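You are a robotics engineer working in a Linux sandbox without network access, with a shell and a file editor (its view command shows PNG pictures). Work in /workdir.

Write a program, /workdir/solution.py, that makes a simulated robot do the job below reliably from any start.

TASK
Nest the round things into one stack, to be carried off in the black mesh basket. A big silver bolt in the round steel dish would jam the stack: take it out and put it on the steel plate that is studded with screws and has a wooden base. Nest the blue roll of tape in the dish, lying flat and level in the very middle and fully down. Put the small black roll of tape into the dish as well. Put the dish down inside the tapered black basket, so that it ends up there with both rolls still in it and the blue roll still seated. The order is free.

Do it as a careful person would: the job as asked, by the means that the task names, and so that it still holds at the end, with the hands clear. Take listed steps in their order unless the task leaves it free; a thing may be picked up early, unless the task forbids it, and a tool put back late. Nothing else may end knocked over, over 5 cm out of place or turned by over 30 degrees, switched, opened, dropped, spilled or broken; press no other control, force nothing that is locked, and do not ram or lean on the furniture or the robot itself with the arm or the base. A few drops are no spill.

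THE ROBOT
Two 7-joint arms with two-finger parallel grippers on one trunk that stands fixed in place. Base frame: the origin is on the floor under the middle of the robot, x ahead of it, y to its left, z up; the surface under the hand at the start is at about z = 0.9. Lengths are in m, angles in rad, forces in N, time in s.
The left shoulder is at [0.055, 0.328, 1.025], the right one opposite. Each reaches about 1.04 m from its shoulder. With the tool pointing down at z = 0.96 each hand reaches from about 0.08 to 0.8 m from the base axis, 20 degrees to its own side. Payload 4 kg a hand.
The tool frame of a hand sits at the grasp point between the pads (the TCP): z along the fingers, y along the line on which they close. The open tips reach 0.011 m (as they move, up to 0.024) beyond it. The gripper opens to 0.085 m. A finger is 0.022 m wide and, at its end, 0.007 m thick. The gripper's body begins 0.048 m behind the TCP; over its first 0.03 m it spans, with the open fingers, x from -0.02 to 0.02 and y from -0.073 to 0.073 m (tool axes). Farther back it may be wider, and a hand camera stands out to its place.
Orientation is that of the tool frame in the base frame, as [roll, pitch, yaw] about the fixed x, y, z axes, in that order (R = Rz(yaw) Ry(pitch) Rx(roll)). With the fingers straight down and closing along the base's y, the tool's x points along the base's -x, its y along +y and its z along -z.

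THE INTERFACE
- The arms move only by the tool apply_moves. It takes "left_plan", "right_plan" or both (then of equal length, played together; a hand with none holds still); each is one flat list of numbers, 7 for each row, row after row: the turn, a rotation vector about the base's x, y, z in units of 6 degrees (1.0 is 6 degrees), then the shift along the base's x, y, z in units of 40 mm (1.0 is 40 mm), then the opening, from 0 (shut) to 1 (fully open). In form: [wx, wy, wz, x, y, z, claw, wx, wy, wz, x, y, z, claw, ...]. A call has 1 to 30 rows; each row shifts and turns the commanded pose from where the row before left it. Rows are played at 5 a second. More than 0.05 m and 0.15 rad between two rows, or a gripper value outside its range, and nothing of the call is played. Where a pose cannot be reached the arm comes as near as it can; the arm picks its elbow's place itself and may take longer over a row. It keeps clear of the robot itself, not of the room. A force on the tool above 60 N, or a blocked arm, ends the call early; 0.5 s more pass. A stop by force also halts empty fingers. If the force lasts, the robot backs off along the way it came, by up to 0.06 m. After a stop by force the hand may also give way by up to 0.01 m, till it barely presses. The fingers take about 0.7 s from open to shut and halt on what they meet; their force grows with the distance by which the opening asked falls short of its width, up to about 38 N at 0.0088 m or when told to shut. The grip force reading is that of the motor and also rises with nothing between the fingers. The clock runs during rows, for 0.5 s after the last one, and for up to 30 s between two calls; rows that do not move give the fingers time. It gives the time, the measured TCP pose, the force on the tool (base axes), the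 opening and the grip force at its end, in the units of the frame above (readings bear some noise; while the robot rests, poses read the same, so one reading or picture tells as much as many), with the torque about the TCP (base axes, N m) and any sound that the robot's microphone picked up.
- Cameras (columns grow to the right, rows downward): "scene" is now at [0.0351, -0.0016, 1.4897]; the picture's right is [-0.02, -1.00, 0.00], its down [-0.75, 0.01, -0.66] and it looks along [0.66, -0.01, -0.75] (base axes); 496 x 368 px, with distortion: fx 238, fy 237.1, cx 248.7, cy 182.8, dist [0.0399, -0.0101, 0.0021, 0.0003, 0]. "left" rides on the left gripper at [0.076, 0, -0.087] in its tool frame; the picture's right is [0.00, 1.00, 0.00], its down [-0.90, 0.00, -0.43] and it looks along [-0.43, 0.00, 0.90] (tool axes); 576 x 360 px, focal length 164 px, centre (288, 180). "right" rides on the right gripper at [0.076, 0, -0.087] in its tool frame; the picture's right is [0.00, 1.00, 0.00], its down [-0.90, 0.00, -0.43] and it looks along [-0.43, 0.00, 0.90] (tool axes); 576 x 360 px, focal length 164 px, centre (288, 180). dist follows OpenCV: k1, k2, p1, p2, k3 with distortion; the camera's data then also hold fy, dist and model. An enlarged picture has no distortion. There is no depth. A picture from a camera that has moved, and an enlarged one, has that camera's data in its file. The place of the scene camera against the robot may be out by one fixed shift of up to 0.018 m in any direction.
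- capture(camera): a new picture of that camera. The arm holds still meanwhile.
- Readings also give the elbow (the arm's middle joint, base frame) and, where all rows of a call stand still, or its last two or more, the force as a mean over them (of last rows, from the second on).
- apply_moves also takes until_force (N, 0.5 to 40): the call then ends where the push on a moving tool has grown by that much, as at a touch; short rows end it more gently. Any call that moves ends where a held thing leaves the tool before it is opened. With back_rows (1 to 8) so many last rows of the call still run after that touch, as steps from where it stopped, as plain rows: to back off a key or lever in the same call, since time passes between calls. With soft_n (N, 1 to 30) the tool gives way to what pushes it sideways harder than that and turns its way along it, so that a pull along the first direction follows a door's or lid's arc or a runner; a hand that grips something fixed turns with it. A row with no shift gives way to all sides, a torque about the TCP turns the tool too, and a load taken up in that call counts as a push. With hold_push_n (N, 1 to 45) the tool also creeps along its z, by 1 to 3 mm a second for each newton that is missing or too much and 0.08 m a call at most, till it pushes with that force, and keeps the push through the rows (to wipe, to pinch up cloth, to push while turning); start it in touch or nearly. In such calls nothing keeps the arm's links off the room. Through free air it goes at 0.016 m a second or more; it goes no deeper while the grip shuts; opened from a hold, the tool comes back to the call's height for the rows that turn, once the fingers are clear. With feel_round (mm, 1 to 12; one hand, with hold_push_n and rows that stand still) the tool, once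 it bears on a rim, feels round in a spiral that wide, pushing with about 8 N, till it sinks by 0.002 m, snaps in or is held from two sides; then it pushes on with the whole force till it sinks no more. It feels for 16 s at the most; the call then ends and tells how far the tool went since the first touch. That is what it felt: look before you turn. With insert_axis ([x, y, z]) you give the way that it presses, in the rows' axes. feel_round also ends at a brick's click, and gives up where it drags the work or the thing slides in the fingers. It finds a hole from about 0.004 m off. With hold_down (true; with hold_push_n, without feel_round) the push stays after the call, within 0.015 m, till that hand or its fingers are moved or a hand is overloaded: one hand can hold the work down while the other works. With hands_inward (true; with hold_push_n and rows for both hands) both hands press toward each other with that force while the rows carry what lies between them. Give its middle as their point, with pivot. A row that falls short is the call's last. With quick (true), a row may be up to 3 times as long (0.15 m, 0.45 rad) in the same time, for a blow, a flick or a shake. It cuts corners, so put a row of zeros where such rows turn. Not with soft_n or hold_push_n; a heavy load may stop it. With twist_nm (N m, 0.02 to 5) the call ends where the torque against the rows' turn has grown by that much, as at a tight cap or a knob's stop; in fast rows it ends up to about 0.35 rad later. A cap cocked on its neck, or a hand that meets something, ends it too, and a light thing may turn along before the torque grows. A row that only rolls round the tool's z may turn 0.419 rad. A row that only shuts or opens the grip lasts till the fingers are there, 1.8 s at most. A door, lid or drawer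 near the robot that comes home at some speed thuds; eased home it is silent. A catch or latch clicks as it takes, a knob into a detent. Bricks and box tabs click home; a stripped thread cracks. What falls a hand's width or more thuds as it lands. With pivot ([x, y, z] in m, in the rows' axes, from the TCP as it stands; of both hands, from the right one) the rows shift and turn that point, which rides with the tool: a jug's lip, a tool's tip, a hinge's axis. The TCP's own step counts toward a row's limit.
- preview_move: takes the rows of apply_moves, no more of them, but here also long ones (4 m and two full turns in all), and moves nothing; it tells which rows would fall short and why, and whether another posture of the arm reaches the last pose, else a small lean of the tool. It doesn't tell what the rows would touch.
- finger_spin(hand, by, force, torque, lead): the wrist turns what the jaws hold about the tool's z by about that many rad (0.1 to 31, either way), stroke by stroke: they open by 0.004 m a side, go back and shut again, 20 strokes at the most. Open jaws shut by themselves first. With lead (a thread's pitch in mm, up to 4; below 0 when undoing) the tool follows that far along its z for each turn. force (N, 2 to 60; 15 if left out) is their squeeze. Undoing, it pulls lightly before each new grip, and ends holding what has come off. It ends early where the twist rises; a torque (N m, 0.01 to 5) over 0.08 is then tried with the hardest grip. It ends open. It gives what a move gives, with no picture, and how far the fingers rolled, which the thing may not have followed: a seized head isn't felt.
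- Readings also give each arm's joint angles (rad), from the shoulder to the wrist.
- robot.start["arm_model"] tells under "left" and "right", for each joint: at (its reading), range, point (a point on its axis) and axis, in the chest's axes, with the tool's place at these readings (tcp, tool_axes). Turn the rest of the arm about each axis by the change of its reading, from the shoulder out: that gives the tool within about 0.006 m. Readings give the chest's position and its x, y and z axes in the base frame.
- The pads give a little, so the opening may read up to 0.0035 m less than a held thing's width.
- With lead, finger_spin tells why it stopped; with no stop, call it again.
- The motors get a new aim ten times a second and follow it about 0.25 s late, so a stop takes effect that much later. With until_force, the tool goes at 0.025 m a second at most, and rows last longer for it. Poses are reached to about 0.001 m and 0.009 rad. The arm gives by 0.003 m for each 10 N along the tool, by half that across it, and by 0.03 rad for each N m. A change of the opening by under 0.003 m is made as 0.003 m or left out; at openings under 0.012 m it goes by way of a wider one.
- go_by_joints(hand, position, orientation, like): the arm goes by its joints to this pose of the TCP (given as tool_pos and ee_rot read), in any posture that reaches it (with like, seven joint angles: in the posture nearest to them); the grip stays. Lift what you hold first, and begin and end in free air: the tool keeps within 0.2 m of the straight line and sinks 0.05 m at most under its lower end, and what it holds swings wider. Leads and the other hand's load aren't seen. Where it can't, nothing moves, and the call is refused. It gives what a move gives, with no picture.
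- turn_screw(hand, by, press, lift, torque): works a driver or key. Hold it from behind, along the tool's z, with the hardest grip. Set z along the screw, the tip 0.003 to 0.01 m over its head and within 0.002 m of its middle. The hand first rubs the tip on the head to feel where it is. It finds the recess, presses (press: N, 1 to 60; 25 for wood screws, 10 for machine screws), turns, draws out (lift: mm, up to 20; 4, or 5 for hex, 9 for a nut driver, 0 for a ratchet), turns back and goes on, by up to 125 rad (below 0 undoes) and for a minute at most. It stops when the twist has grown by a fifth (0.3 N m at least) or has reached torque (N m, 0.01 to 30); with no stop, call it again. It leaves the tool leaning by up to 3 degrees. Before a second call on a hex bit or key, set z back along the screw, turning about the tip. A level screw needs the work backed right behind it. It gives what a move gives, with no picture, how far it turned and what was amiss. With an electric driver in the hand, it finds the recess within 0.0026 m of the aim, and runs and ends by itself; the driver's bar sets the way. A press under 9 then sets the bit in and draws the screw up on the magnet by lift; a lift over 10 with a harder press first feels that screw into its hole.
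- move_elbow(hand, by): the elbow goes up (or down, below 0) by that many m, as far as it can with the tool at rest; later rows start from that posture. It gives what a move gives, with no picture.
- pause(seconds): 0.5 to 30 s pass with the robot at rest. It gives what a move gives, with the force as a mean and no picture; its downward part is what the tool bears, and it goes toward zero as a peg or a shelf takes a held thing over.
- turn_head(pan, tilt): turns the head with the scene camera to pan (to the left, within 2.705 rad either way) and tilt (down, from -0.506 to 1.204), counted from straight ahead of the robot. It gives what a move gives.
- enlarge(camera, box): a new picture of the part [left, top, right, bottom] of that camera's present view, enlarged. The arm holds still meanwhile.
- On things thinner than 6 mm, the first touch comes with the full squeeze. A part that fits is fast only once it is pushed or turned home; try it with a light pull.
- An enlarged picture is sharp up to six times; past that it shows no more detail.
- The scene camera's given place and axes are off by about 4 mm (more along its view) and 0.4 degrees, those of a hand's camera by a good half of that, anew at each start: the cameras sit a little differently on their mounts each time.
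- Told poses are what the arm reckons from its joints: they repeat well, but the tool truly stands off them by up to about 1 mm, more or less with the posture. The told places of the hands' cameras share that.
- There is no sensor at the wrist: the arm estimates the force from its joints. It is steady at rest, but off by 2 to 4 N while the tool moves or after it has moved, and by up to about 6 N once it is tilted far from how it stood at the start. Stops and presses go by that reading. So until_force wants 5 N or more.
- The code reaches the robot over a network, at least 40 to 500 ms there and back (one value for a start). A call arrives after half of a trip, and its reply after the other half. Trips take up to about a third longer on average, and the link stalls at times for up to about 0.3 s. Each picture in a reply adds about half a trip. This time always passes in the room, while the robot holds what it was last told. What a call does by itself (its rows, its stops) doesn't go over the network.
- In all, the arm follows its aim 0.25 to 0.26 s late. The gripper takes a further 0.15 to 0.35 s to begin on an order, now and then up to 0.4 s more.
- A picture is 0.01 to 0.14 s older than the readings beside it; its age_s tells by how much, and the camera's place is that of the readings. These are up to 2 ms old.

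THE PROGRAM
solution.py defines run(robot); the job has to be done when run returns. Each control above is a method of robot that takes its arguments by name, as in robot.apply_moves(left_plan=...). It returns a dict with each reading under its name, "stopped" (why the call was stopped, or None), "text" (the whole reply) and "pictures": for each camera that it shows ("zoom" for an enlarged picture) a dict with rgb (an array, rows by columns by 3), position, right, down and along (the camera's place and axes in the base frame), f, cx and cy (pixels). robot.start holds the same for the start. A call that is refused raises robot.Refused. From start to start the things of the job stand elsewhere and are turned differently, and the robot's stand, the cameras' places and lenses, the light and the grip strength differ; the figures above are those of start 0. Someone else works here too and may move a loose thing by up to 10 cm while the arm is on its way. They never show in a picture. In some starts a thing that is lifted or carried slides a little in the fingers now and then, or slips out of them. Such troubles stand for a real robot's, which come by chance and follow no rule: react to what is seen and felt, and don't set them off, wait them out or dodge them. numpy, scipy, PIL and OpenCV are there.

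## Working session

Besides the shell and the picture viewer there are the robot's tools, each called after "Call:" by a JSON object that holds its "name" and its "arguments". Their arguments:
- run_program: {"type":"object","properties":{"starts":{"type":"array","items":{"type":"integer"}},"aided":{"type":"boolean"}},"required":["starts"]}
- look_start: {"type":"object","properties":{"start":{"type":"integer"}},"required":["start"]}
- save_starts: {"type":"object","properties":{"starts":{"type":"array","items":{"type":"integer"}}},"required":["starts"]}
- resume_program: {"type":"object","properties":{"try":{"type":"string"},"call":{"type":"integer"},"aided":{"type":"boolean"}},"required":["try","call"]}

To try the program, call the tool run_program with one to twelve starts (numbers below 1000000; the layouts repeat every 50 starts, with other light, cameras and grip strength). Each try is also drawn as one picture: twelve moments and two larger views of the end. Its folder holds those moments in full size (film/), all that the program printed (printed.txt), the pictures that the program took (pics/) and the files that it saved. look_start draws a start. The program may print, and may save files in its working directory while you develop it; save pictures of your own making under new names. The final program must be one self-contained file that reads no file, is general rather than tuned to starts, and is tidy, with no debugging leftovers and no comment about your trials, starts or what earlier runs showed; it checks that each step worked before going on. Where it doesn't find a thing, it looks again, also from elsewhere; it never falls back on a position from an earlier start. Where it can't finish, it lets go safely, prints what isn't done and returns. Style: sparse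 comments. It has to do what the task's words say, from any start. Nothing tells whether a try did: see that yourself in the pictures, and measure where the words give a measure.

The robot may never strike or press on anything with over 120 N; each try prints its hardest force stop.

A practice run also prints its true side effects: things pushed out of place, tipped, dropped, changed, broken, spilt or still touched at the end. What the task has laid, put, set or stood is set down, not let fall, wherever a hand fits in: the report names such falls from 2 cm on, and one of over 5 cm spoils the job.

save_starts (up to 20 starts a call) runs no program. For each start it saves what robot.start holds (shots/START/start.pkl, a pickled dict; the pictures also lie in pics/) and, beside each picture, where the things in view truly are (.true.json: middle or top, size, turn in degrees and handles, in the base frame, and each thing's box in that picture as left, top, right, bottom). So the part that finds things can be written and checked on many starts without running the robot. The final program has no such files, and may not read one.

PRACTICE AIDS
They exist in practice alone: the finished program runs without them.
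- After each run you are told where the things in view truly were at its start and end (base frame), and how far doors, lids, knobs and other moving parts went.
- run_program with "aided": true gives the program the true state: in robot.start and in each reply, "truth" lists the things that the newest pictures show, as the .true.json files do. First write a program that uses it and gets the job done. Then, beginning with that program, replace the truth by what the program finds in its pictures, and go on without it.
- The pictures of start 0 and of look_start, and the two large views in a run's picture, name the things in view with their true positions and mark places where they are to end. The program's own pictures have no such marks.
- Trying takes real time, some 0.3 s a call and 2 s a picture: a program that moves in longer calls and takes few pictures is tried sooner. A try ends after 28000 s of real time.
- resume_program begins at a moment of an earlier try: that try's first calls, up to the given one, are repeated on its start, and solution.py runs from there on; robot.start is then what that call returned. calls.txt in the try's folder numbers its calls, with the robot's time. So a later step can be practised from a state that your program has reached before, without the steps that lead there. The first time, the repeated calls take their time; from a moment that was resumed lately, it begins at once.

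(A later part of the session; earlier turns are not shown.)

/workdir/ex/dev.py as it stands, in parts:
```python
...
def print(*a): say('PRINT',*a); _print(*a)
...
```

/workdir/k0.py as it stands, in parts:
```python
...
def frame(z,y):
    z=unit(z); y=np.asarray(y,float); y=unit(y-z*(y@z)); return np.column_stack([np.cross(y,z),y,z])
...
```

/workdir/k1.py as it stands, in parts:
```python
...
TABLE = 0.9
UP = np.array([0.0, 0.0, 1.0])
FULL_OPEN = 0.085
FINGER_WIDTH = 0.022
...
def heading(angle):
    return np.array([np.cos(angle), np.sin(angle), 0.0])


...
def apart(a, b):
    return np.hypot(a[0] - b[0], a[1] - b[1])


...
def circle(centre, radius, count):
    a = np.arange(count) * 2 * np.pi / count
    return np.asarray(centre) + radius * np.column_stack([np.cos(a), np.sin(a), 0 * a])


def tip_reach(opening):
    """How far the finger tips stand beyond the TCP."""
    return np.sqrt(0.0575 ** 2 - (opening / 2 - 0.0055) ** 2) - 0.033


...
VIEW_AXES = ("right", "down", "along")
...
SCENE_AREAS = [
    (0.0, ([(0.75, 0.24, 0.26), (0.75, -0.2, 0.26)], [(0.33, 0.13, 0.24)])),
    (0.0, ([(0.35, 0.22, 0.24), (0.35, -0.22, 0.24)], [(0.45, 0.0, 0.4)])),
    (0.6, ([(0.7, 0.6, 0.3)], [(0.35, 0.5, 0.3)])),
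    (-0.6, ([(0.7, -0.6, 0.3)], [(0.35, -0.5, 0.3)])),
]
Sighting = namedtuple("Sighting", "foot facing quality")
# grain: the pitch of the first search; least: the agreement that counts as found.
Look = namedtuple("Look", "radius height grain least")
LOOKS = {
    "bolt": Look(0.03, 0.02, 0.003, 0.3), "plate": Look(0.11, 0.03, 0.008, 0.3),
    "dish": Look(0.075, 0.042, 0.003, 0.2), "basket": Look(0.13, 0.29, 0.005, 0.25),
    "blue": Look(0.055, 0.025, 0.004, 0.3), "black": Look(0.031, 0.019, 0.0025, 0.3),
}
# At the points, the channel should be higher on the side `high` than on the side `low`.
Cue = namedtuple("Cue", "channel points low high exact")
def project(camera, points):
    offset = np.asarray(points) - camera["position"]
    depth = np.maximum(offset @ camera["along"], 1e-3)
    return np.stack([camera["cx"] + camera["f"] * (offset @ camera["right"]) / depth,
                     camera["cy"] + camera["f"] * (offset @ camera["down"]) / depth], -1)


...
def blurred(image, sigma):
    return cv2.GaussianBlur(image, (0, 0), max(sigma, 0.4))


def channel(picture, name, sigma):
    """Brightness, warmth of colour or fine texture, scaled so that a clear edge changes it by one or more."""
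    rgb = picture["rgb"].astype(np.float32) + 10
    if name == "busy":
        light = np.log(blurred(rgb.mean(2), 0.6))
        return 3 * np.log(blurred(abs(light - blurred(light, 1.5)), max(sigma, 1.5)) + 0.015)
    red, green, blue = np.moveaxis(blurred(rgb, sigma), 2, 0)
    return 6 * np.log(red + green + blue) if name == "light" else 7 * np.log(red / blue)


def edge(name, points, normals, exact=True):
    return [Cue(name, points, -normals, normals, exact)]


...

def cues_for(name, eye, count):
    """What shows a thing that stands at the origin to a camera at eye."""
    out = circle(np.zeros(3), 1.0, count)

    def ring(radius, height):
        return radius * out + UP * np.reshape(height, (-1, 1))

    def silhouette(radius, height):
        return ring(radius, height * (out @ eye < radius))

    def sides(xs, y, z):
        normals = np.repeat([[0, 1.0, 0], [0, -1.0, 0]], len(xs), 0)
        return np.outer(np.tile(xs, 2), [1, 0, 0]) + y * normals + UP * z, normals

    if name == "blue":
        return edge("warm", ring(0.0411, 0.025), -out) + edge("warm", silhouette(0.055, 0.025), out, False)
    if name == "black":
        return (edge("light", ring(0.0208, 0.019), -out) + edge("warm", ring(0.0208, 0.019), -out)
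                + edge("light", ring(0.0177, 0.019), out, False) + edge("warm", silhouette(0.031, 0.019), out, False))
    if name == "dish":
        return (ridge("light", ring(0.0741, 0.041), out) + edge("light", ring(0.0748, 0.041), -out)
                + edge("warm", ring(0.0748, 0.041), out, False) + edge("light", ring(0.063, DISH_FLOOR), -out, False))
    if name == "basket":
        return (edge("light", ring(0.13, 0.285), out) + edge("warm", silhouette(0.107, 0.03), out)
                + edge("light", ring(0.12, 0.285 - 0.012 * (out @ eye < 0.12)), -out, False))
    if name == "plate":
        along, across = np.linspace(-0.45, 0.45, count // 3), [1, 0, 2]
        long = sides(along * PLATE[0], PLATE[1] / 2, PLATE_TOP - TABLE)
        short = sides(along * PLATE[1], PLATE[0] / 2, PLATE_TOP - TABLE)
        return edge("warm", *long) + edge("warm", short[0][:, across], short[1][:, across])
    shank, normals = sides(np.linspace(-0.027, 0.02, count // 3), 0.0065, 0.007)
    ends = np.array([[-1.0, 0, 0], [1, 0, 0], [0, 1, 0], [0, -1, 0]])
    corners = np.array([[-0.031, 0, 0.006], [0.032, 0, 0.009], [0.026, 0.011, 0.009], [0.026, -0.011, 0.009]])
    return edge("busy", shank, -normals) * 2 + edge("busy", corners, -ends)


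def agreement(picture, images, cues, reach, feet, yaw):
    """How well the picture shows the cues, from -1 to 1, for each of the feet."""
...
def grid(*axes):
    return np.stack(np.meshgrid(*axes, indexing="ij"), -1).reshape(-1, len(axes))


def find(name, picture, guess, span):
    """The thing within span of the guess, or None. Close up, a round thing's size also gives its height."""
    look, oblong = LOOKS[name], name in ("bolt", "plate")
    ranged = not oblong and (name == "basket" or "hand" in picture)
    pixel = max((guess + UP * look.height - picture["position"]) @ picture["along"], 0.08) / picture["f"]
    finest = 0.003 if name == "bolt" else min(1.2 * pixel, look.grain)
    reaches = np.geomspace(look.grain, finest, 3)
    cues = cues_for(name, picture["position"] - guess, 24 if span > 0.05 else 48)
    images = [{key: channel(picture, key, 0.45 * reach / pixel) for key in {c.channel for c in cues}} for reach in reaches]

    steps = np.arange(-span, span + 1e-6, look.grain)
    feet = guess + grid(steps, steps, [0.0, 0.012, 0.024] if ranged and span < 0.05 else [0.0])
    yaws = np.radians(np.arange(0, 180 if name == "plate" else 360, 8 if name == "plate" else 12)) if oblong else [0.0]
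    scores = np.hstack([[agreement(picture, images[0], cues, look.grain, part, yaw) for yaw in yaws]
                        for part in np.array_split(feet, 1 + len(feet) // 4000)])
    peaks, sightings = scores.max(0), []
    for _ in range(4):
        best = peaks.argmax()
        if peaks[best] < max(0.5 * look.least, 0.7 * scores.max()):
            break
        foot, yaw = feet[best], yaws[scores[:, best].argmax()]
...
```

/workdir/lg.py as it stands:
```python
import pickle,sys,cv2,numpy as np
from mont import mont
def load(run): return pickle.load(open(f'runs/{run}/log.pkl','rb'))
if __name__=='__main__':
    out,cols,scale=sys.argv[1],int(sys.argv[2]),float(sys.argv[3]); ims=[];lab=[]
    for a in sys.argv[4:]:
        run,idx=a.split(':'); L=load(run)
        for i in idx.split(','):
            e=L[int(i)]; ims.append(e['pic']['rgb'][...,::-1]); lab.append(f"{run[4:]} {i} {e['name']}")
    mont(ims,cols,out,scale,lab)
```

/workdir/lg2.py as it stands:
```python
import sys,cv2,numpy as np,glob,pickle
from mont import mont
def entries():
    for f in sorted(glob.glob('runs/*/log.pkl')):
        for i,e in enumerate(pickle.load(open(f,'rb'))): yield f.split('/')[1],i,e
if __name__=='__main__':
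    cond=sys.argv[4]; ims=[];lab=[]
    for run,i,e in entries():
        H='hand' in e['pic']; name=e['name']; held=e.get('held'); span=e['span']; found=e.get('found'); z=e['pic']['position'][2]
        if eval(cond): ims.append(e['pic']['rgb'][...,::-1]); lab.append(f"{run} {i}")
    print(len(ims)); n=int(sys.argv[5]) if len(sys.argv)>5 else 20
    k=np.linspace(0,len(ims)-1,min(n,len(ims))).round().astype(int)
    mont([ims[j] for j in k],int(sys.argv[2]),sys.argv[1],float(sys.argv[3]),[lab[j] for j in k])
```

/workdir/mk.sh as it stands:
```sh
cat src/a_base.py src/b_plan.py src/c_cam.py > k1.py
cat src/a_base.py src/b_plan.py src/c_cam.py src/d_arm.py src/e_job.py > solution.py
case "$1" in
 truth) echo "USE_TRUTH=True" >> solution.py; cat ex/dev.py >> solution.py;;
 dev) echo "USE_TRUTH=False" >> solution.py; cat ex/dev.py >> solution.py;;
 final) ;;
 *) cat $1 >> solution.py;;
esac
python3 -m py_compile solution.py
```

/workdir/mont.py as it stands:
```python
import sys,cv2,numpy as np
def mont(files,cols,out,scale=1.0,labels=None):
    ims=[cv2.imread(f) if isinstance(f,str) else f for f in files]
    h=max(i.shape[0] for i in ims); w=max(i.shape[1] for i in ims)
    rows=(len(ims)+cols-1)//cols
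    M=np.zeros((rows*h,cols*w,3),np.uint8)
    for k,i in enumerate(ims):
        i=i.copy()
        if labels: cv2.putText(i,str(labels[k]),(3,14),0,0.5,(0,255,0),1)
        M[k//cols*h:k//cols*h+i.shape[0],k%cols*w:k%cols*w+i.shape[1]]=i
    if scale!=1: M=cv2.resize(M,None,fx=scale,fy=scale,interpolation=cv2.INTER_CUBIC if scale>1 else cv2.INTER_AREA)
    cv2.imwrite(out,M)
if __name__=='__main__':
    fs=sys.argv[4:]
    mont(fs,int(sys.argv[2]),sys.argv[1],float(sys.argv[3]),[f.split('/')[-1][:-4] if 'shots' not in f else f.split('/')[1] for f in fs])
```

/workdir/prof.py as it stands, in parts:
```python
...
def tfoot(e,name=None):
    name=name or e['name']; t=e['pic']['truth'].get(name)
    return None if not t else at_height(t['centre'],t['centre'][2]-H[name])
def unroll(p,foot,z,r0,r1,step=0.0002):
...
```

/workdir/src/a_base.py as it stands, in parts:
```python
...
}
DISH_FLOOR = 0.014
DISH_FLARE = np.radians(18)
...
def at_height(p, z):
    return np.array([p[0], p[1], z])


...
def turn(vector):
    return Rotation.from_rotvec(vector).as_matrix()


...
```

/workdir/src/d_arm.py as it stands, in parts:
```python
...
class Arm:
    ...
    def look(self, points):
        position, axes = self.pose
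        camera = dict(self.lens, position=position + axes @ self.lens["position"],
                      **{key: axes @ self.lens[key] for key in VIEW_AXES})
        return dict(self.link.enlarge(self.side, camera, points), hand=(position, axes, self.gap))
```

View /workdir/v/a.png

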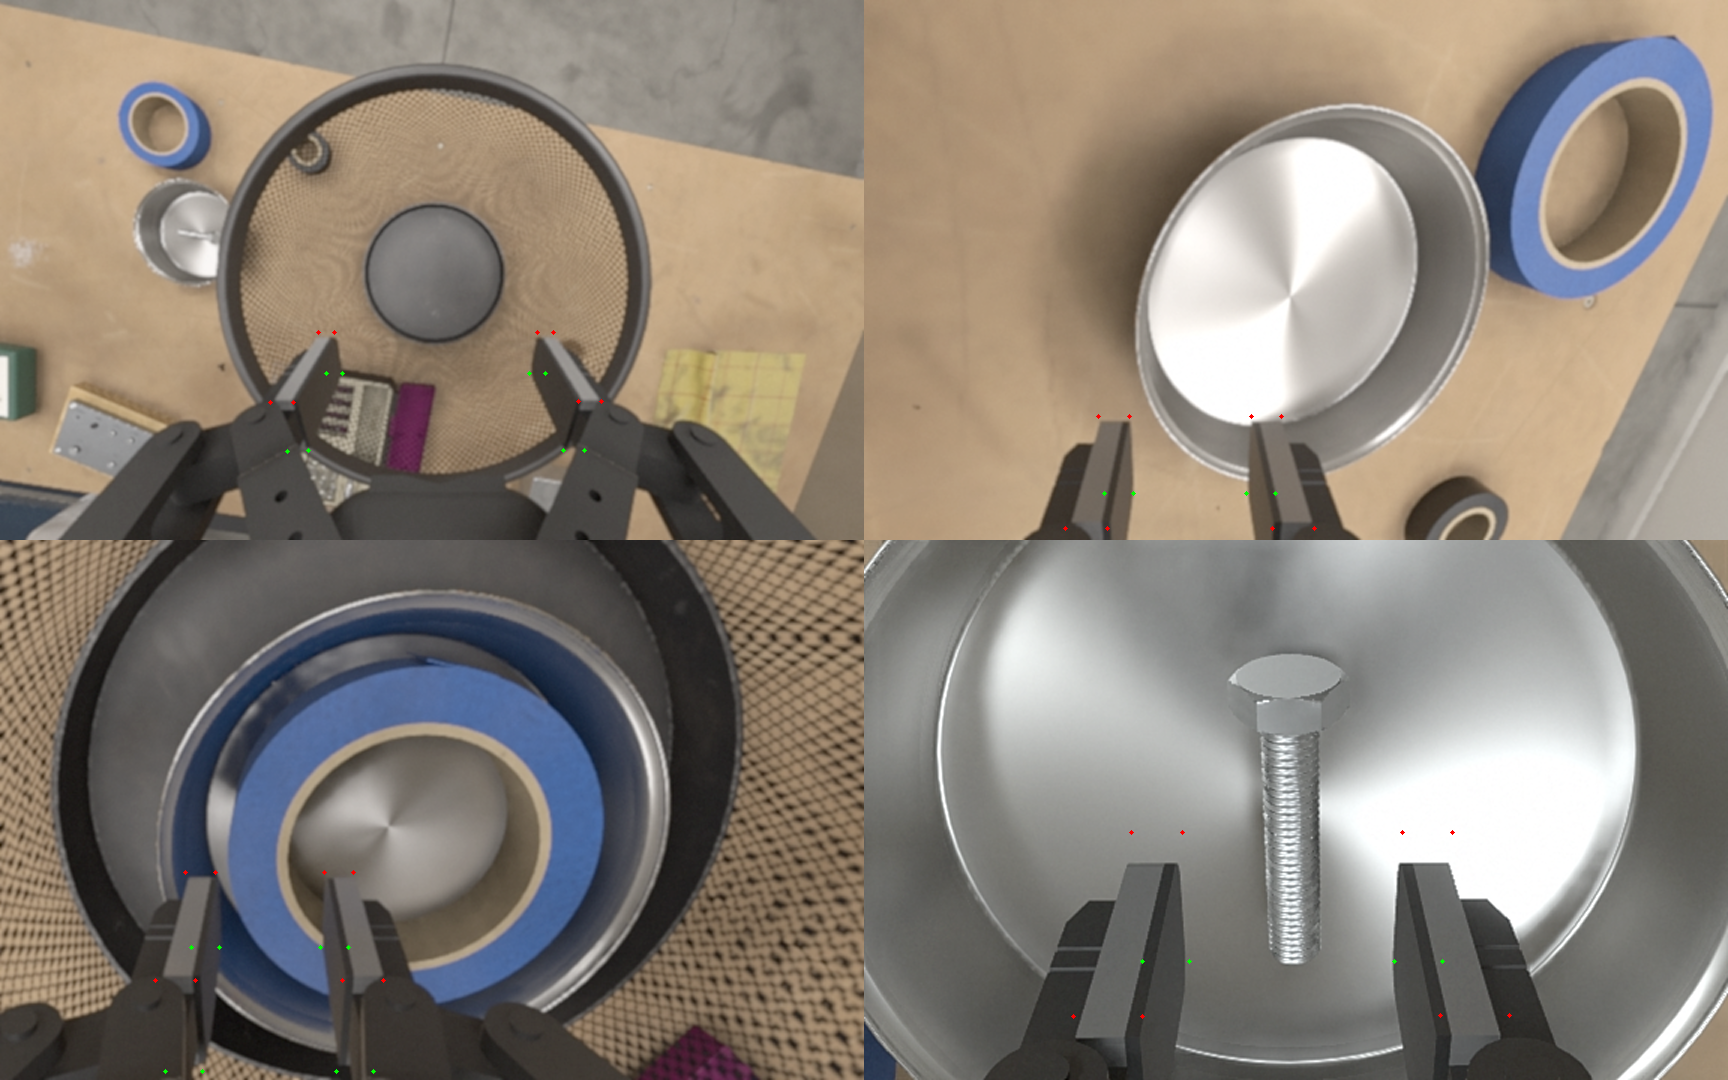

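```bash
cd /workdir && python3 - <<'E'
s=open('src/c_cam.py').read()
s=s.replace('''    "blue": Look(0.055, 0.025, 0.004, 0.3), "black": Look(0.031, 0.019, 0.0025, 0.3),
''','''    "blue": Look(0.055, 0.025, 0.004, 0.3), "black": Look(0.031, 0.019, 0.0025, 0.3),
    "fingers": Look(0.048, 0.0, 0.0015, 0.25),
''')
s=s.replace('''    if name == "blue":
        return edge("warm"''','''    if name == "fingers":
        return finger_cues(count // 6)
    if name == "blue":
        return edge("warm"''')
s=s.replace('''def cues_for(name''','''def finger_cues(count):
    """The edges of the fully open fingers, in the tool frame."""
    x, y, z = FINGER_WIDTH / 2, FULL_OPEN / 2, tip_reach(FULL_OPEN)
    lines = [("light", (x, y + 0.0015, z), (x, y + 0.0015, z - 0.036), (0, 1, 0)),
             ("light", (x, y + 0.007, z - 0.018), (x, y + 0.007, z - 0.036), (0, -1, 0)),
             ("warm", (x, y + 0.007, z), (x, y + 0.007, z - 0.01), (0, 1, 0)),
             ("warm", (x, y + 0.001, z), (x, y + 0.006, z), (1, 0, 0)),
             ("light", (x, y, z), (-x, y, z), (0, -1, 0)),
             ("light", (-x, y, z), (-x, y, z - 0.02), (0, -1, 0))]
    mirror = np.repeat([[1, 1, 1], [1, -1, 1]], count, 0)
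    return [edge(name, np.tile(np.linspace(a, b, count), (2, 1)) * mirror, normal * mirror)[0] for name, a, b, normal in lines]


def cues_for(name''')
s=s.replace('''[0.0, 0.012, 0.024] if ranged and span < 0.05 else [0.0])''','''rises)''')
s=s.replace('''    steps = np.arange(-span, span + 1e-6, look.grain)
''','''    steps = np.arange(-span, span + 1e-6, look.grain)
    rises = steps[::2] if name == "fingers" else [0.0, 0.012, 0.024] if ranged and span < 0.05 else [0.0]
''')
open('src/c_cam.py','w').write(s)
E
sh mk.sh final; cat > vf.py <<'E'
import sys,time,numpy as np,k1,pickle
from k1 import *
from lg2 import entries
from prof import tfoot
np.set_printoptions(precision=1,suppress=True,linewidth=200,sign=' ')
for k in LOOKS: LOOKS[k]=LOOKS[k]._replace(least=0.05)
def tool(p,pos,axes): return dict(p,position=(p['position']-pos)@axes,hand=1,**{k:p[k]@axes for k in VIEW_AXES})
C={};Q=[]
for s in range(40):
    st=pickle.load(open(f'shots/{s}/start.pkl','rb'))
    for side in ('left','right'):
        p=tool(st['pictures'][side],np.array(st[side+'_tool_pos']),Rotation.from_euler('xyz',st[side+'_ee_rot']).as_matrix())
        f=find('fingers',p,np.zeros(3),.012); C[s,side]=f.foot; Q.append(f.quality)
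A=np.array(list(C.values()))*1e3; print('mean',A.mean(0),'sd',A.std(0),'q',np.percentile(Q,[0,10,50,100])*100)
R={}
for run,i,e in entries():
    if 'hand' not in e['pic'] or e['held']: continue
    pos,axes,gap=e['pic']['hand']; s=int(run.split('start')[1])
    if s>=40: continue
    st=pickle.load(open(f'shots/{s}/start.pkl','rb')); p=tool(e['pic'],pos,axes)
    side=min(('left','right'),key=lambda d:np.linalg.norm(tool(st['pictures'][d],np.array(st[d+'_tool_pos']),Rotation.from_euler('xyz',st[d+'_ee_rot']).as_matrix())['position']-p['position']))
    if e['name'] in('blue','black','dish') and e['found'] and e['pic']['position'][2]<1.15:
        f=find(e['name'],e['pic'],e['guess'],e['span']); 
        if f: R.setdefault((s,side),[]).append((f.foot-tfoot(e))@axes*1e3)
    if gap>.084 and e['name']=='basket' and i<6: print(s,side,'zoomed',find('fingers',p,np.zeros(3),.012).foot*1e3)
D=[]
for k,v in R.items(): print(k,len(v),'rings',np.median(v,0),'fingers',C[k]*1e3); D.append(np.median(v,0)-C[k]*1e3)
print(np.mean(D,0),np.std(D,0))
E
python3 vf.py
```

```text
mean [ 0.3 -0.  -2.7] sd [ 1.7  1.4  2.3] q [ 52.2  53.7  58.8  63. ]
1 right zoomed [-0.7  2.3 -1.1]
0 left zoomed [-0.6  0.2 -1.3]
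15 right zoomed [ 0.1  0.3 -3.9]
15 right zoomed [-0.1  0.4 -4.4]
15 right zoomed [ 0.1  1.  -3.9]
19 right zoomed [-0.3  1.9 -1.4]
2 right zoomed [-2.3  0.8 -1.3]
27 right zoomed [ 1.6  1.2  1.7]
3 right zoomed [-0.5 -1.4 -1.3]
(1, 'right') 15 rings [-0.8  2.3  0. ] fingers [-0.1  2.1 -0.4]
(0, 'right') 17 rings [-0.6 -0.5  0.4] fingers [-0.1  0.1 -4.2]
(0, 'left') 12 rings [-0.9 -0.   0.5] fingers [-1.7 -0.2 -1.2]
(15, 'left') 10 rings [ 1.6 -0.5 -5.2] fingers [ 0.1  0.4 -4.4]
(15, 'right') 13 rings [ 0.2  1.7 -2.7] fingers [ 0.7  0.7 -3.9]
(19, 'right') 13 rings [ 0.2  0.7 -2.9] fingers [-0.4  0.2 -1. ]
(19, 'left') 6 rings [-0.4 -1.  -0.9] fingers [ 1.1 -1.2 -3.2]
(2, 'right') 20 rings [-1.5  1.2 -1.4] fingers [-2.5  1.2 -1.3]
(2, 'left') 3 rings [ 1.8  1.1 -4.3] fingers [ 0.3  0.3 -5.6]
(27, 'right') 18 rings [ 1.8  1.9  2.3] fingers [ 1.6  1.1  2.9]
(3, 'right') 15 rings [-0.1 -1.2 -0.4] fingers [ 0.9 -0.7 -1.1]
[ 0.1  0.2  0.8] [ 1.   0.6  1.7]
```

```bash
cd /workdir && python3 - <<'E'
s=open('src/c_cam.py').read()
old=s[s.index("def find(name"):]
new='''def refine(name, picture, images, reaches, foot, yaw, ranged):
    """Fits the thing's place on ever finer grids; where ranged, its size in the picture gives its height."""
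    look = LOOKS[name]
    for level, stride, count in ((0, 0.5, 2), (1, 0.8, 3), (2, 0.8, 7), (2, 0.25, 3), (2, 0.07, 3)):
        eye = picture["position"] - foot
        cues = cues_for(name, eye, 72)
        near = stride * reaches[level] * np.arange(-count, count + 1)
        closer = (eye - UP * look.height) / look.radius
        feet = foot + grid(near, near, near if ranged else [0.0]) @ [[1, 0, 0], [0, 1, 0], closer]
        yaws = yaw + near / look.radius if look.turns else [0.0]
        fitted = [cue for cue in cues if cue.exact or level < 2]
        fits = np.array([agreement(picture, images[level], fitted, reaches[level], feet, yaw) for yaw in yaws])
        i, j = np.unravel_index(fits.argmax(), fits.shape)
        foot, yaw = feet[j], yaws[i]
    quality = agreement(picture, images[QL], cues, reaches[QL], foot[None], yaw)[0]
    return Sighting(foot, heading(yaw) if look.turns else None, quality)
QL=1

def find(name, picture, guess, span):
    """The thing within span of the guess, or None."""
    look = LOOKS[name]
    distance = max((guess + UP * look.height - picture["position"]) @ picture["along"], 0.08)
    pixel = distance / picture["f"]
    ranged = not look.turns and (name == "basket" or np.linalg.norm(guess - picture["position"]) < 0.55)
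    reaches = np.geomspace(look.grain, look.grain if name == "bolt" else min(1.2 * pixel, look.grain), 3)
    cues = cues_for(name, picture["position"] - guess, 24 if span > 0.1 else 48)
    images = [{key: channel(picture, key, 0.45 * reach / pixel) for key in {c.channel for c in cues}} for reach in reaches]

    steps = np.arange(-span, span + 1e-6, look.grain)
    rises = steps[::2] if name == "fingers" else [0.0, 0.012, 0.024] if ranged and span < 0.1 else [0.0]
    feet = guess + grid(steps, steps, rises)
    yaws = np.radians(look.turns or [0])
    scores = np.hstack([[agreement(picture, images[0], cues, look.grain, part, yaw) for yaw in yaws]
                        for part in np.array_split(feet, 1 + len(feet) // 4000)])
    peaks, sightings = scores.max(0), []
    while len(sightings) < 4 and peaks.max() > max(0.5 * look.least, 0.7 * scores.max()):
        best = peaks.argmax()
        peaks[np.linalg.norm(feet[:, :2] - feet[best, :2], axis=1) < 2.5 * look.grain] = -1
        sightings.append(refine(name, picture, images, reaches, feet[best], yaws[scores[:, best].argmax()], ranged))
    return max((s for s in sightings if s.quality > look.least), key=lambda s: s.quality, default=None)


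def free_spots(scene, radius):
    """Places on the bare table with room for a thing of this radius and the fingers round it."""
    pitch = 0.005
    xs, ys = np.arange(0.51, 1.0, pitch), np.arange(-0.6, 0.5, pitch)
    spots = grid(xs, ys, [TABLE])
    pixels = (project(scene, spots) - 0.5).astype(np.float32).reshape(len(xs), len(ys), 2)
    top = cv2.remap(np.log(blurred(scene["rgb"].astype(np.float32), 1.0) + 10), pixels, None, cv2.INTER_LINEAR)
    change = top - np.median(top[: len(xs) // 2, len(ys) // 2:], axis=(0, 1))
    bare = (np.ptp(change, axis=2) < 0.17) & (abs(change.mean(2)) < 0.35)
    room = pitch * cv2.distanceTransform(np.pad(bare, 1).astype(np.uint8), cv2.DIST_L2, 5)[1:-1, 1:-1].ravel() - radius
    return spots, room


'''
s=s.replace(old,new)
old=s[s.index("# grain: the pitch"):s.index("# At the points")]
new='''# grain: the pitch of the first search; turns: the headings to try; least: the agreement that counts as found.
Look = namedtuple("Look", "radius height grain turns least")
LOOKS = {
    "bolt": Look(0.03, 0.02, 0.003, range(0, 360, 12), 0.3),
    "plate": Look(0.11, 0.03, 0.008, range(0, 180, 8), 0.3),
    "dish": Look(0.075, 0.042, 0.003, None, 0.2),
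    "basket": Look(0.13, 0.29, 0.005, None, 0.25),
    "blue": Look(0.055, 0.025, 0.004, None, 0.3),
    "black": Look(0.031, 0.019, 0.0025, None, 0.3),
    "fingers": Look(0.048, 0.0, 0.0015, None, 0.3),
}
'''
s=s.replace(old,new)
open('src/c_cam.py','w').write(s)
E
sh mk.sh final; cat > vq.py <<'E'
import sys,time,numpy as np,k1
from k1 import *
from lg2 import entries
from prof import tfoot
np.set_printoptions(precision=0,suppress=True,linewidth=200)
for k in LOOKS: LOOKS[k]=LOOKS[k]._replace(least=0.04)
E=[(r,i,e) for r,i,e in entries() if eval(sys.argv[2]) and e['name']!='fingers']
rng=np.random.default_rng(0)
for name in sys.argv[1].split(','):
  for H in (1,0):
    G=[];F=[]
    for run,i,e in E:
        if ('hand' in e['pic'])!=H: continue
        t=tfoot(e,name); p=e['pic']
        if e['name']==name:
            s=find(name,p,e['guess'],e['span']+.03*H)
            if t is None and e['found']: t=e['found'][0]
            if s and t is not None and apart(s.foot,t)<(.01 if H else .045): G.append((s.quality,run,i))
            elif t is not None and abs(t-e['guess'])[:2].max()<e['span']: G.append((0,run,i))
            elif s and t is not None: F.append((s.quality,run,i))
        if H and t is not None and (e['name']==name or rng.random()<.15):
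            g=e['guess'].copy(); g[2]=t[2]
            if apart(g,t)<.11: g=t+heading(rng.random()*7)*rng.uniform(.09,.12)
            s=find(name,p,g,.045)
            if s and apart(s.foot,t)>.012: F.append((s.quality,run,i))
    G.sort();F.sort(reverse=True); f=lambda L:' '.join(f'{q*100:.0f}({r[1:3]}s{r[9:]}:{i})' for q,r,i in L[:4])
    if G: print(name,'H' if H else 'S',len(G),'true',f(G),'med',round(G[len(G)//2][0]*100),'| false',f(F))
E
for q in 0 1 2; do sed -i "s/^QL=.*/QL=$q/" k1.py; echo QL $q; python3 vq.py blue,black,dish,basket,plate,bolt 1; done
```

```text
QL 0
blue H 104 true 32(16s19:55) 33(15s1:52) 33(16s2:70) 33(16s3:46) med 69 | false 23(16s0:96) 20(16s19:12) 20(16s19:27) 19(16s19:30)
blue S 19 true 66(16s0:50) 66(16s0:80) 66(16s0:65) 83(16s2:31) med 85 | false 14(16s2:32) 14(16s2:44) 14(16s19:26) 14(16s27:26)
black H 41 true 36(16s27:47) 40(16s27:46) 40(16s15:55) 41(16s15:56) med 71 | false 25(16s27:30) 22(16s2:46) 22(16s0:74) 21(16s19:33)
black S 10 true 34(16s2:64) 41(16s2:63) 46(16s27:45) 50(16s3:39) med 50 | false 16(16s3:40) 6(16s15:53) 6(16s15:65) 6(16s19:48)
dish H 62 true 0(15s1:33) 0(15s1:35) 0(15s1:37) 24(16s27:33) med 37 | false 18(16s3:45) 13(15s1:37) 13(16s0:46) 12(16s3:49)
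dish S 19 true 28(16s27:17) 28(16s27:9) 32(16s27:16) 32(16s27:8) med 36 | false 15(16s0:9) 15(15s1:9) 15(16s3:17) 15(16s0:17)
basket H 46 true 22(16s19:20) 26(16s2:26) 26(16s0:31) 28(16s27:20) med 55 | false 18(16s27:50) 16(15s1:20) 13(16s2:2) 12(16s19:40)
basket S 53 true 43(16s27:24) 47(16s3:24) 47(16s3:1) 47(16s27:15) med 51 | false 11(16s2:41) 10(16s19:23) 10(16s0:3) 10(16s0:47)
plate H 7 true 61(16s27:12) 62(16s0:12) 62(15s1:12) 63(16s3:12) med 63 | false 46(16s0:43) 45(16s15:47) 45(16s3:36) 45(16s0:31)
plate S 7 true 75(15s1:7) 76(16s27:7) 77(16s19:7) 77(16s3:7) med 77 | false 
bolt H 21 true 70(16s2:13) 72(16s19:13) 73(16s15:13) 74(15s1:13) med 77 | false 74(15s1:20) 72(16s19:10) 71(15s1:10) 71(16s0:10)
QL 1
blue H 104 true 25(15s1:50) 28(16s27:51) 29(16s3:46) 32(16s19:55) med 64 | false 21(16s0:96) 15(16s19:12) 14(16s0:69) 14(16s0:90)
blue S 19 true 57(16s0:50) 59(16s0:65) 59(16s0:80) 80(16s15:28) med 82 | false 13(16s19:26) 11(16s0:26) 11(16s15:40) 11(16s2:32)
black H 41 true 33(16s27:47) 39(16s15:56) 39(16s15:55) 41(16s15:62) med 69 | false 21(16s27:30) 19(16s19:32) 19(16s19:27) 19(16s0:74)
black S 10 true 31(16s2:64) 39(16s2:63) 43(16s27:45) 48(16s15:54) med 49 | false 19(16s3:40) 6(16s15:53) 6(16s15:65) 5(16s19:48)
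dish H 62 true 26(15s1:33) 26(15s1:35) 26(15s1:37) 34(16s19:42) med 42 | false 17(16s3:45) 11(16s0:66) 10(16s3:49) 9(16s0:32)
dish S 19 true 28(16s27:17) 28(16s27:9) 33(16s27:16) 33(16s27:8) med 37 | false 16(16s0:9) 15(15s1:9) 15(15s1:17) 15(16s2:9)
basket H 46 true 16(16s19:20) 18(16s2:26) 18(16s27:20) 20(16s0:20) med 39 | false 16(16s27:50) 12(15s1:20) 11(16s27:31) 11(15s1:31)
basket S 53 true 43(16s27:24) 46(16s27:15) 46(16s3:24) 46(16s3:1) med 49 | false 10(16s2:41) 10(16s19:23) 10(16s0:47) 10(16s0:3)
plate H 7 true 59(16s3:12) 59(16s27:12) 60(16s15:14) 60(15s1:12) med 60 | false 37(16s0:31) 37(16s3:12) 35(16s0:54) 34(16s0:12)
plate S 7 true 74(16s2:7) 74(15s1:7) 75(16s3:7) 75(16s19:7) med 75 | false 
bolt H 21 true 70(16s2:13) 72(16s19:13) 73(16s15:13) 74(15s1:13) med 77 | false 74(15s1:20) 72(16s19:10) 71(15s1:10) 71(16s0:10)
QL 2
blue H 104 true 15(15s1:50) 17(16s27:51) 21(16s3:46) 24(16s19:55) med 55 | false 18(16s0:96) 13(16s0:90) 13(16s0:69) 11(16s19:12)
blue S 19 true 48(16s0:50) 52(16s0:65) 54(16s0:80) 75(16s15:28) med 78 | false 12(16s19:26) 10(16s15:40) 9(16s27:26) 9(16s0:26)
black H 41 true 29(16s27:47) 33(16s27:46) 34(16s15:56) 35(16s15:68) med 57 | false 16(16s19:32) 16(16s27:29) 16(16s0:27) 16(16s0:74)
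black S 10 true 27(16s2:64) 37(16s2:63) 38(16s27:45) 44(16s19:49) med 46 | false 19(16s3:40) 5(16s15:53) 5(16s27:44) 5(16s15:65)
dish H 62 true 24(15s1:35) 28(15s1:33) 29(15s1:37) 37(16s15:47) med 43 | false 16(16s3:45) 12(16s3:22) 11(16s0:36) 11(15s1:22)
dish S 19 true 27(16s27:17) 28(16s27:9) 30(16s19:17) 30(16s2:8) med 32 | false 18(16s2:9) 18(16s2:23) 17(16s2:17) 16(16s0:9)
basket H 46 true 12(16s19:20) 13(15s1:31) 13(16s0:20) 16(16s15:45) med 25 | false 12(16s27:50) 11(16s27:31) 10(16s19:40) 9(15s1:31)
basket S 53 true 43(16s27:24) 45(15s1:24) 45(16s2:21) 45(16s2:4) med 46 | false 10(16s19:23) 10(16s2:0) 10(16s2:41) 9(16s19:34)
plate H 7 true 43(16s3:12) 51(15s1:12) 52(16s15:14) 53(16s2:12) med 53 | false 31(16s0:12) 29(16s0:31) 29(16s0:54) 27(16s15:14)
plate S 7 true 59(16s2:7) 65(16s19:7) 66(16s3:7) 68(15s1:7) med 68 | false 
bolt H 21 true 70(16s2:13) 72(16s19:13) 73(16s15:13) 74(15s1:13) med 77 | false 74(15s1:20) 72(16s19:10) 71(15s1:10) 71(16s0:10)
```

```bash
cd /workdir && python3 - <<'E'
s=open('src/c_cam.py').read()
s=s.replace("images[QL], cues, reaches[QL]","images[1], cues, reaches[1]").replace("QL=1\n","\n")
s=s.replace('''        return 3 * np.log(blurred(abs(light - blurred(light, 1.5)), max(sigma, 1.5)) + 0.015)
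''','''        busy = 3 * np.log(blurred(abs(light - blurred(light, 1.2)), 1.2) + 0.012)
        # Thin lines drop out, while a thread's broad band stays.
        disc = cv2.getStructuringElement(cv2.MORPH_ELLIPSE, (2 * round(2.4 * sigma) + 1,) * 2)
        return blurred(cv2.morphologyEx(busy, cv2.MORPH_OPEN, disc), 0.7 * sigma)
''')
s=s.replace('''    return max((s for s in sightings if s.quality > look.least), key=lambda s: s.quality, default=None)''','''    # A thing that is just where it should be may be largely hidden.
    sightings = [s for s in sightings if s.quality > look.least * (0.6 if span < 0.1 and apart(s.foot, guess) < 0.015 else 1)]
    return max(sightings, key=lambda s: s.quality, default=None)''')
s=s.replace("0.0065, 0.007)","0.0055, 0.007)")
s=s.replace('''    ends = np.array([[-1.0, 0, 0], [1, 0, 0], [0, 1, 0], [0, -1, 0]])
    corners = np.array([[-0.031, 0, 0.006], [0.032, 0, 0.009], [0.026, 0.011, 0.009], [0.026, -0.011, 0.009]])
    return edge("busy", shank, -normals) * 2 + edge("busy", corners, -ends)''','''    ends = np.array([[-1.0, 0, 0], [1, 0, 0]])
    return edge("busy", shank, -normals) * 2 + edge("busy", ends * 0.028 + UP * 0.007, -ends)''')
open('src/c_cam.py','w').write(s)
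E
sh mk.sh final; python3 vq.py bolt 1; python3 vt.py bolt H v; python3 - <<'E'
from k1 import *
from lg import load
from mont import mont
ims=[]
for r,i in (('016_start15',13),('016_start0',13),('016_start19',10),('016_start27',11),('016_start0',12),('016_start0',8)):
    e=load(r)[i];p=e['pic'];pixel=(e['guess']+UP*.02-p['position'])@p['along']/p['f'];c=channel(p,'busy',.45*.003/pixel)
    ims.append(cv2.cvtColor(np.clip((c+13.5)*30,0,255).astype(np.uint8),cv2.COLOR_GRAY2BGR)); print(pixel)
mont(ims,3,'v/a.png',.6)
E
```

```text
bolt H 21 true 0(16s15:13) 0(16s3:11) 62(16s0:13) 62(16s15:15) med 68 | false 69(16s0:20) 67(16s2:28) 62(16s3:31) 59(16s0:10)
start1 10 None in [ 2.5  4.   0. ] 0.75 181.3
start1 11 None in [ 2.5  5.8  0. ] 0.68 182.5
start1 13 None in [ 0.8  3.7  0. ] 0.67 179.1
start0 10 None in [ 1.5  7.9  0. ] 0.74 
start0 11 None in [ 1.1  9.3  0. ] 0.66 
start0 13 None in [ 4.7  8.7  0. ] 0.62 
start15 12 None in [ 1.2  8.8  0. ] 0.74 
start15 13 None in [  0.8  11.5   0. ] 0.65 
start15 15 None in [-1.   8.2  0. ] 0.62 
start19 10 None in [ 0.2  5.8  0. ] 0.78 0.3
start19 11 None in [ 0.2  7.7  0. ] 0.69 2.5
start19 13 None in [-3.7  4.3  0. ] 0.63 182.4
start2 10 None in [ 0.2  7.4  0. ] 0.76 1.6
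start2 11 None in [ 0.2  8.6  0. ] 0.68 
start2 13 None in [-4.3  4.7  0. ] 0.63 181.2
start27 10 None in [-1.   5.2  0. ] 0.77 180.4
start27 11 None in [-0.5  6.5  0. ] 0.73 182.7
start27 13 None in [-3.   4.5  0. ] 0.66 182.7
start3 10 None in [-3.7  6.2  0. ] 0.78 182.1
start3 11 None in [-3.5  8.9  0. ] 0.71 
start3 13 None in [-2.9  7.4  0. ] 0.71 182.0
bolt 13 good q [ 63.   63.2  70.8  77.8] err mean [-1.   5.6  0. ] sd [ 2.2  1.3  0. ] false [ 74.2  74.   71.4  67.7  65.7  64.8  61.8  61.7] t 0.1 0.13
0.00024273163560411314
0.00026055273972602717
0.0003561175022461813
0.0002494918769330945
0.0008922521305182338
0.0013587625738972259
```

View /workdir/v/a.png

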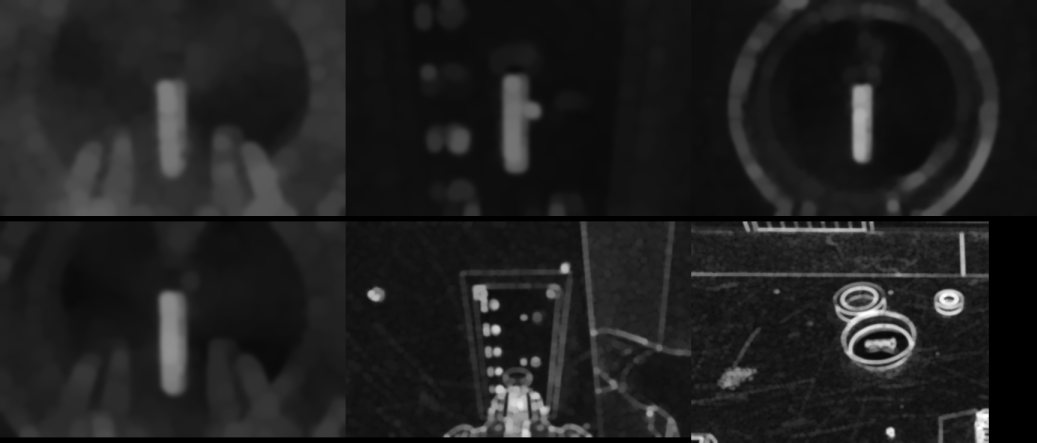

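```bash
cd /workdir && python3 - <<'E'
s=open('src/c_cam.py').read()
s=s.replace('np.linspace(-0.027, 0.02, count // 3), 0.0055, 0.007)','np.linspace(-0.023, 0.023, count // 3), 0.0055, 0.007)').replace("ends * 0.028","ends * 0.0255")
s=s.replace('Look(0.03, 0.02, 0.003, range(0, 360, 12), 0.3)','Look(0.03, 0.02, 0.003, range(0, 180, 12), 0.3)')
s=s.replace('''    quality = agreement(picture, images[1], cues, reaches[1], foot[None], yaw)[0]
''','''    quality = agreement(picture, images[1], cues, reaches[1], foot[None], yaw)[0]
    if name == "bolt":
        quality = min(quality, thread_share(picture, foot, yaw))
''')
s=s.replace('''def refine(''','''def lookup(picture, image, points):
    pixels = (project(picture, points) - 0.5).astype(np.float32)
    return cv2.remap(image, pixels, None, cv2.INTER_LINEAR)


def thread_share(picture, foot, yaw):
    """How much of the fine pattern along the bolt's shank has the pitch of its thread."""
    lines = grid([-0.002, -0.001, 0, 0.001, 0.002], np.arange(200) * 0.0002 - 0.02, [0.0105])[:, [1, 0, 2]]
    light = lookup(picture, picture["rgb"].astype(np.float32).mean(2), (foot + lines @ turn(UP * yaw).T).reshape(5, -1, 3))
    power = (abs(np.fft.rfft(light * np.hanning(200))) ** 2).sum(0)
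    turns = np.fft.rfftfreq(200, 0.0002) * THREAD_PITCH
    return power[abs(turns - 1) < 0.1].sum() / (power[turns > 0.3].sum() + 1e-6)


def refine(''')
s=s.replace('''    pixels = (project(scene, spots) - 0.5).astype(np.float32).reshape(len(xs), len(ys), 2)
    top = cv2.remap(np.log(blurred(scene["rgb"].astype(np.float32), 1.0) + 10), pixels, None, cv2.INTER_LINEAR)
''','''    top = lookup(scene, np.log(blurred(scene["rgb"].astype(np.float32), 1.0) + 10), spots.reshape(len(xs), len(ys), 3))
''')
open('src/c_cam.py','w').write(s)
s=open('src/a_base.py').read()
s=s.replace("DISH_FLOOR = 0.014","THREAD_PITCH = 0.0015\nDISH_FLOOR = 0.014")
open('src/a_base.py','w').write(s)
s=open('prof.py').read()
s=s.replace("    return None if not t else at_height(t['centre'],t['centre'][2]-H[name])","    return None if not t else at_height(t['centre'],t['centre'][2]-H[name])+(heading(np.radians(t['yaw']))*.0035 if name=='bolt' else 0)")
open('prof.py','w').write(s)
E
sh mk.sh final; python3 vq.py bolt 1; python3 vt.py bolt H v
```

```text
bolt H 21 true 59(16s3:13) 60(16s0:13) 62(16s19:10) 62(16s3:10) med 69 | false 39(16s2:10) 29(16s19:10) 25(16s0:10) 23(16s15:12)
start1 10 None in [ 2.4  1.1  0. ] 0.78 0.4
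start1 11 None in [ 2.5  1.7  0. ] 0.73 2.1
start1 13 None in [ 1.4  0.8  0. ] 0.7 1.1
start0 10 None in [ 1.7  4.   0. ] 0.67 1.3
start0 11 None in [ 1.3  4.8  0. ] 0.73 1.7
start0 13 None in [ 3.7  4.6  0. ] 0.6 1.9
start15 12 None in [ 1.   5.7  0. ] 0.76 0.9
start15 13 None in [ 0.8  7.2  0. ] 0.7 1.7
start15 15 None in [-1.  5.  0.] 0.68 358.3
start19 10 None in [ 0.5  1.5  0. ] 0.62 359.9
start19 11 None in [ 0.2  3.5  0. ] 0.67 2.1
start19 13 None in [-1.   1.8  0. ] 0.7 3.0
start2 10 None in [ 0.2  3.6  0. ] 0.66 1.3
start2 11 None in [ 0.   4.3  0. ] 0.73 1.3
start2 13 None in [-1.8  2.2  0. ] 0.69 0.8
start27 10 None in [-0.7  2.5  0. ] 0.68 1.1
start27 11 None in [-0.5  3.   0. ] 0.7 1.7
start27 13 None in [-1.1  1.8  0. ] 0.7 2.3
start3 10 None in [-4.   2.7  0. ] 0.62 0.7
start3 11 None in [-3.8  5.5  0. ] 0.67 0.9
start3 13 None in [-3.4  4.1  0. ] 0.59 1.4
bolt 21 good q [ 58.5  59.7  69.   78.3] err mean [-0.1  3.4  0. ] sd [ 2.   1.7  0. ] false [] t 0.08 0.1
```

```bash
cd /workdir && python3 - <<'E'
s=open('src/c_cam.py').read()
import re
for k,v in dict(bolt=.45,plate=.48,dish=.23,basket=.24,blue=.33,black=.26,fingers=.3).items():
    s=re.sub(r'("%s": Look\(.*, )[0-9.]+\),'%k,lambda m:m.group(1)+str(v)+'),',s)
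open('src/c_cam.py','w').write(s)
E
sh mk.sh final; cat > vs.py <<'E'
import pickle,json,numpy as np,cv2,sys
from k1 import *
from prof import H
from mont import mont
TRUE={'plate':"steel test plate",'blue':"masking tape",'dish':"steel parts dish",'black':"insulating tape",'basket':"waste paper basket"}
for k in LOOKS: LOOKS[k]=LOOKS[k]._replace(least=0.08)
G={k:[] for k in TRUE};ims=[]
for s in range(40):
    p=dict(pickle.load(open(f'shots/{s}/start.pkl','rb'))['pictures']['scene'])
    K=np.array([[p['f'],0,p['cx']-.5],[0,p['fy'],p['cy']-.5],[0,0,1]]); K2=K.copy(); K2[1,1]=p['f']
    p['rgb']=cv2.undistort(p['rgb'],K,np.array(p['dist']),None,K2)
    T={t['name']:t for t in json.load(open(f'shots/{s}/pics/000_scene.true.json'))['things']}
    for k,n in TRUE.items():
        r=[find(k,p,np.array([x,y,TABLE]),sp) for x,y,sp in SCENE_AREAS[0][1][k=='plate']]; r=max([x for x in r if x],key=lambda x:x.quality,default=None)
        t=T.get(n)
        G[k].append((round(100*r.quality) if r else 0,s,'ok' if r and t and apart(r.foot,t['centre'])<.05 else 'BAD' if t else 'unseen'))
    if s%5==0:
        spots,room=free_spots(p,.055); im=p['rgb'][...,::-1].copy()
        for q,r in zip(project(p,spots),room):
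            if r>.012: cv2.circle(im,tuple(q.astype(int)),0,(0,255,0) if r>.035 else (0,0,255),-1)
        ims.append(im[:250])
for k in G: print(k,'ok',[g[:2] for g in sorted(G[k]) if g[2]=='ok'][:6],'bad',[g for g in G[k] if g[2]!='ok'])
mont(ims,4,'v/a.png',.9)
E
python3 vs.py
```

```text
plate ok [(69, 32), (70, 11), (71, 5), (72, 10), (72, 17), (73, 1)] bad []
blue ok [(46, 11), (51, 32), (55, 16), (55, 31), (56, 21), (56, 27)] bad []
dish ok [(24, 32), (25, 8), (25, 13), (25, 26), (25, 27), (26, 6)] bad []
black ok [(13, 23), (13, 39), (15, 0), (16, 2), (16, 5), (16, 26)] bad [(15, 1, 'BAD'), (15, 3, 'BAD'), (14, 4, 'BAD'), (15, 6, 'BAD'), (15, 10, 'BAD'), (17, 11, 'BAD'), (18, 12, 'BAD'), (15, 13, 'BAD'), (12, 15, 'BAD'), (13, 16, 'BAD'), (15, 18, 'BAD'), (15, 19, 'BAD'), (13, 20, 'BAD'), (14, 21, 'BAD'), (14, 27, 'BAD'), (16, 30, 'BAD'), (12, 31, 'BAD'), (10, 32, 'BAD'), (14, 33, 'BAD'), (15, 35, 'BAD'), (15, 36, 'BAD')]
basket ok [(36, 10), (41, 2), (44, 20), (44, 21), (45, 22), (45, 32)] bad []
```

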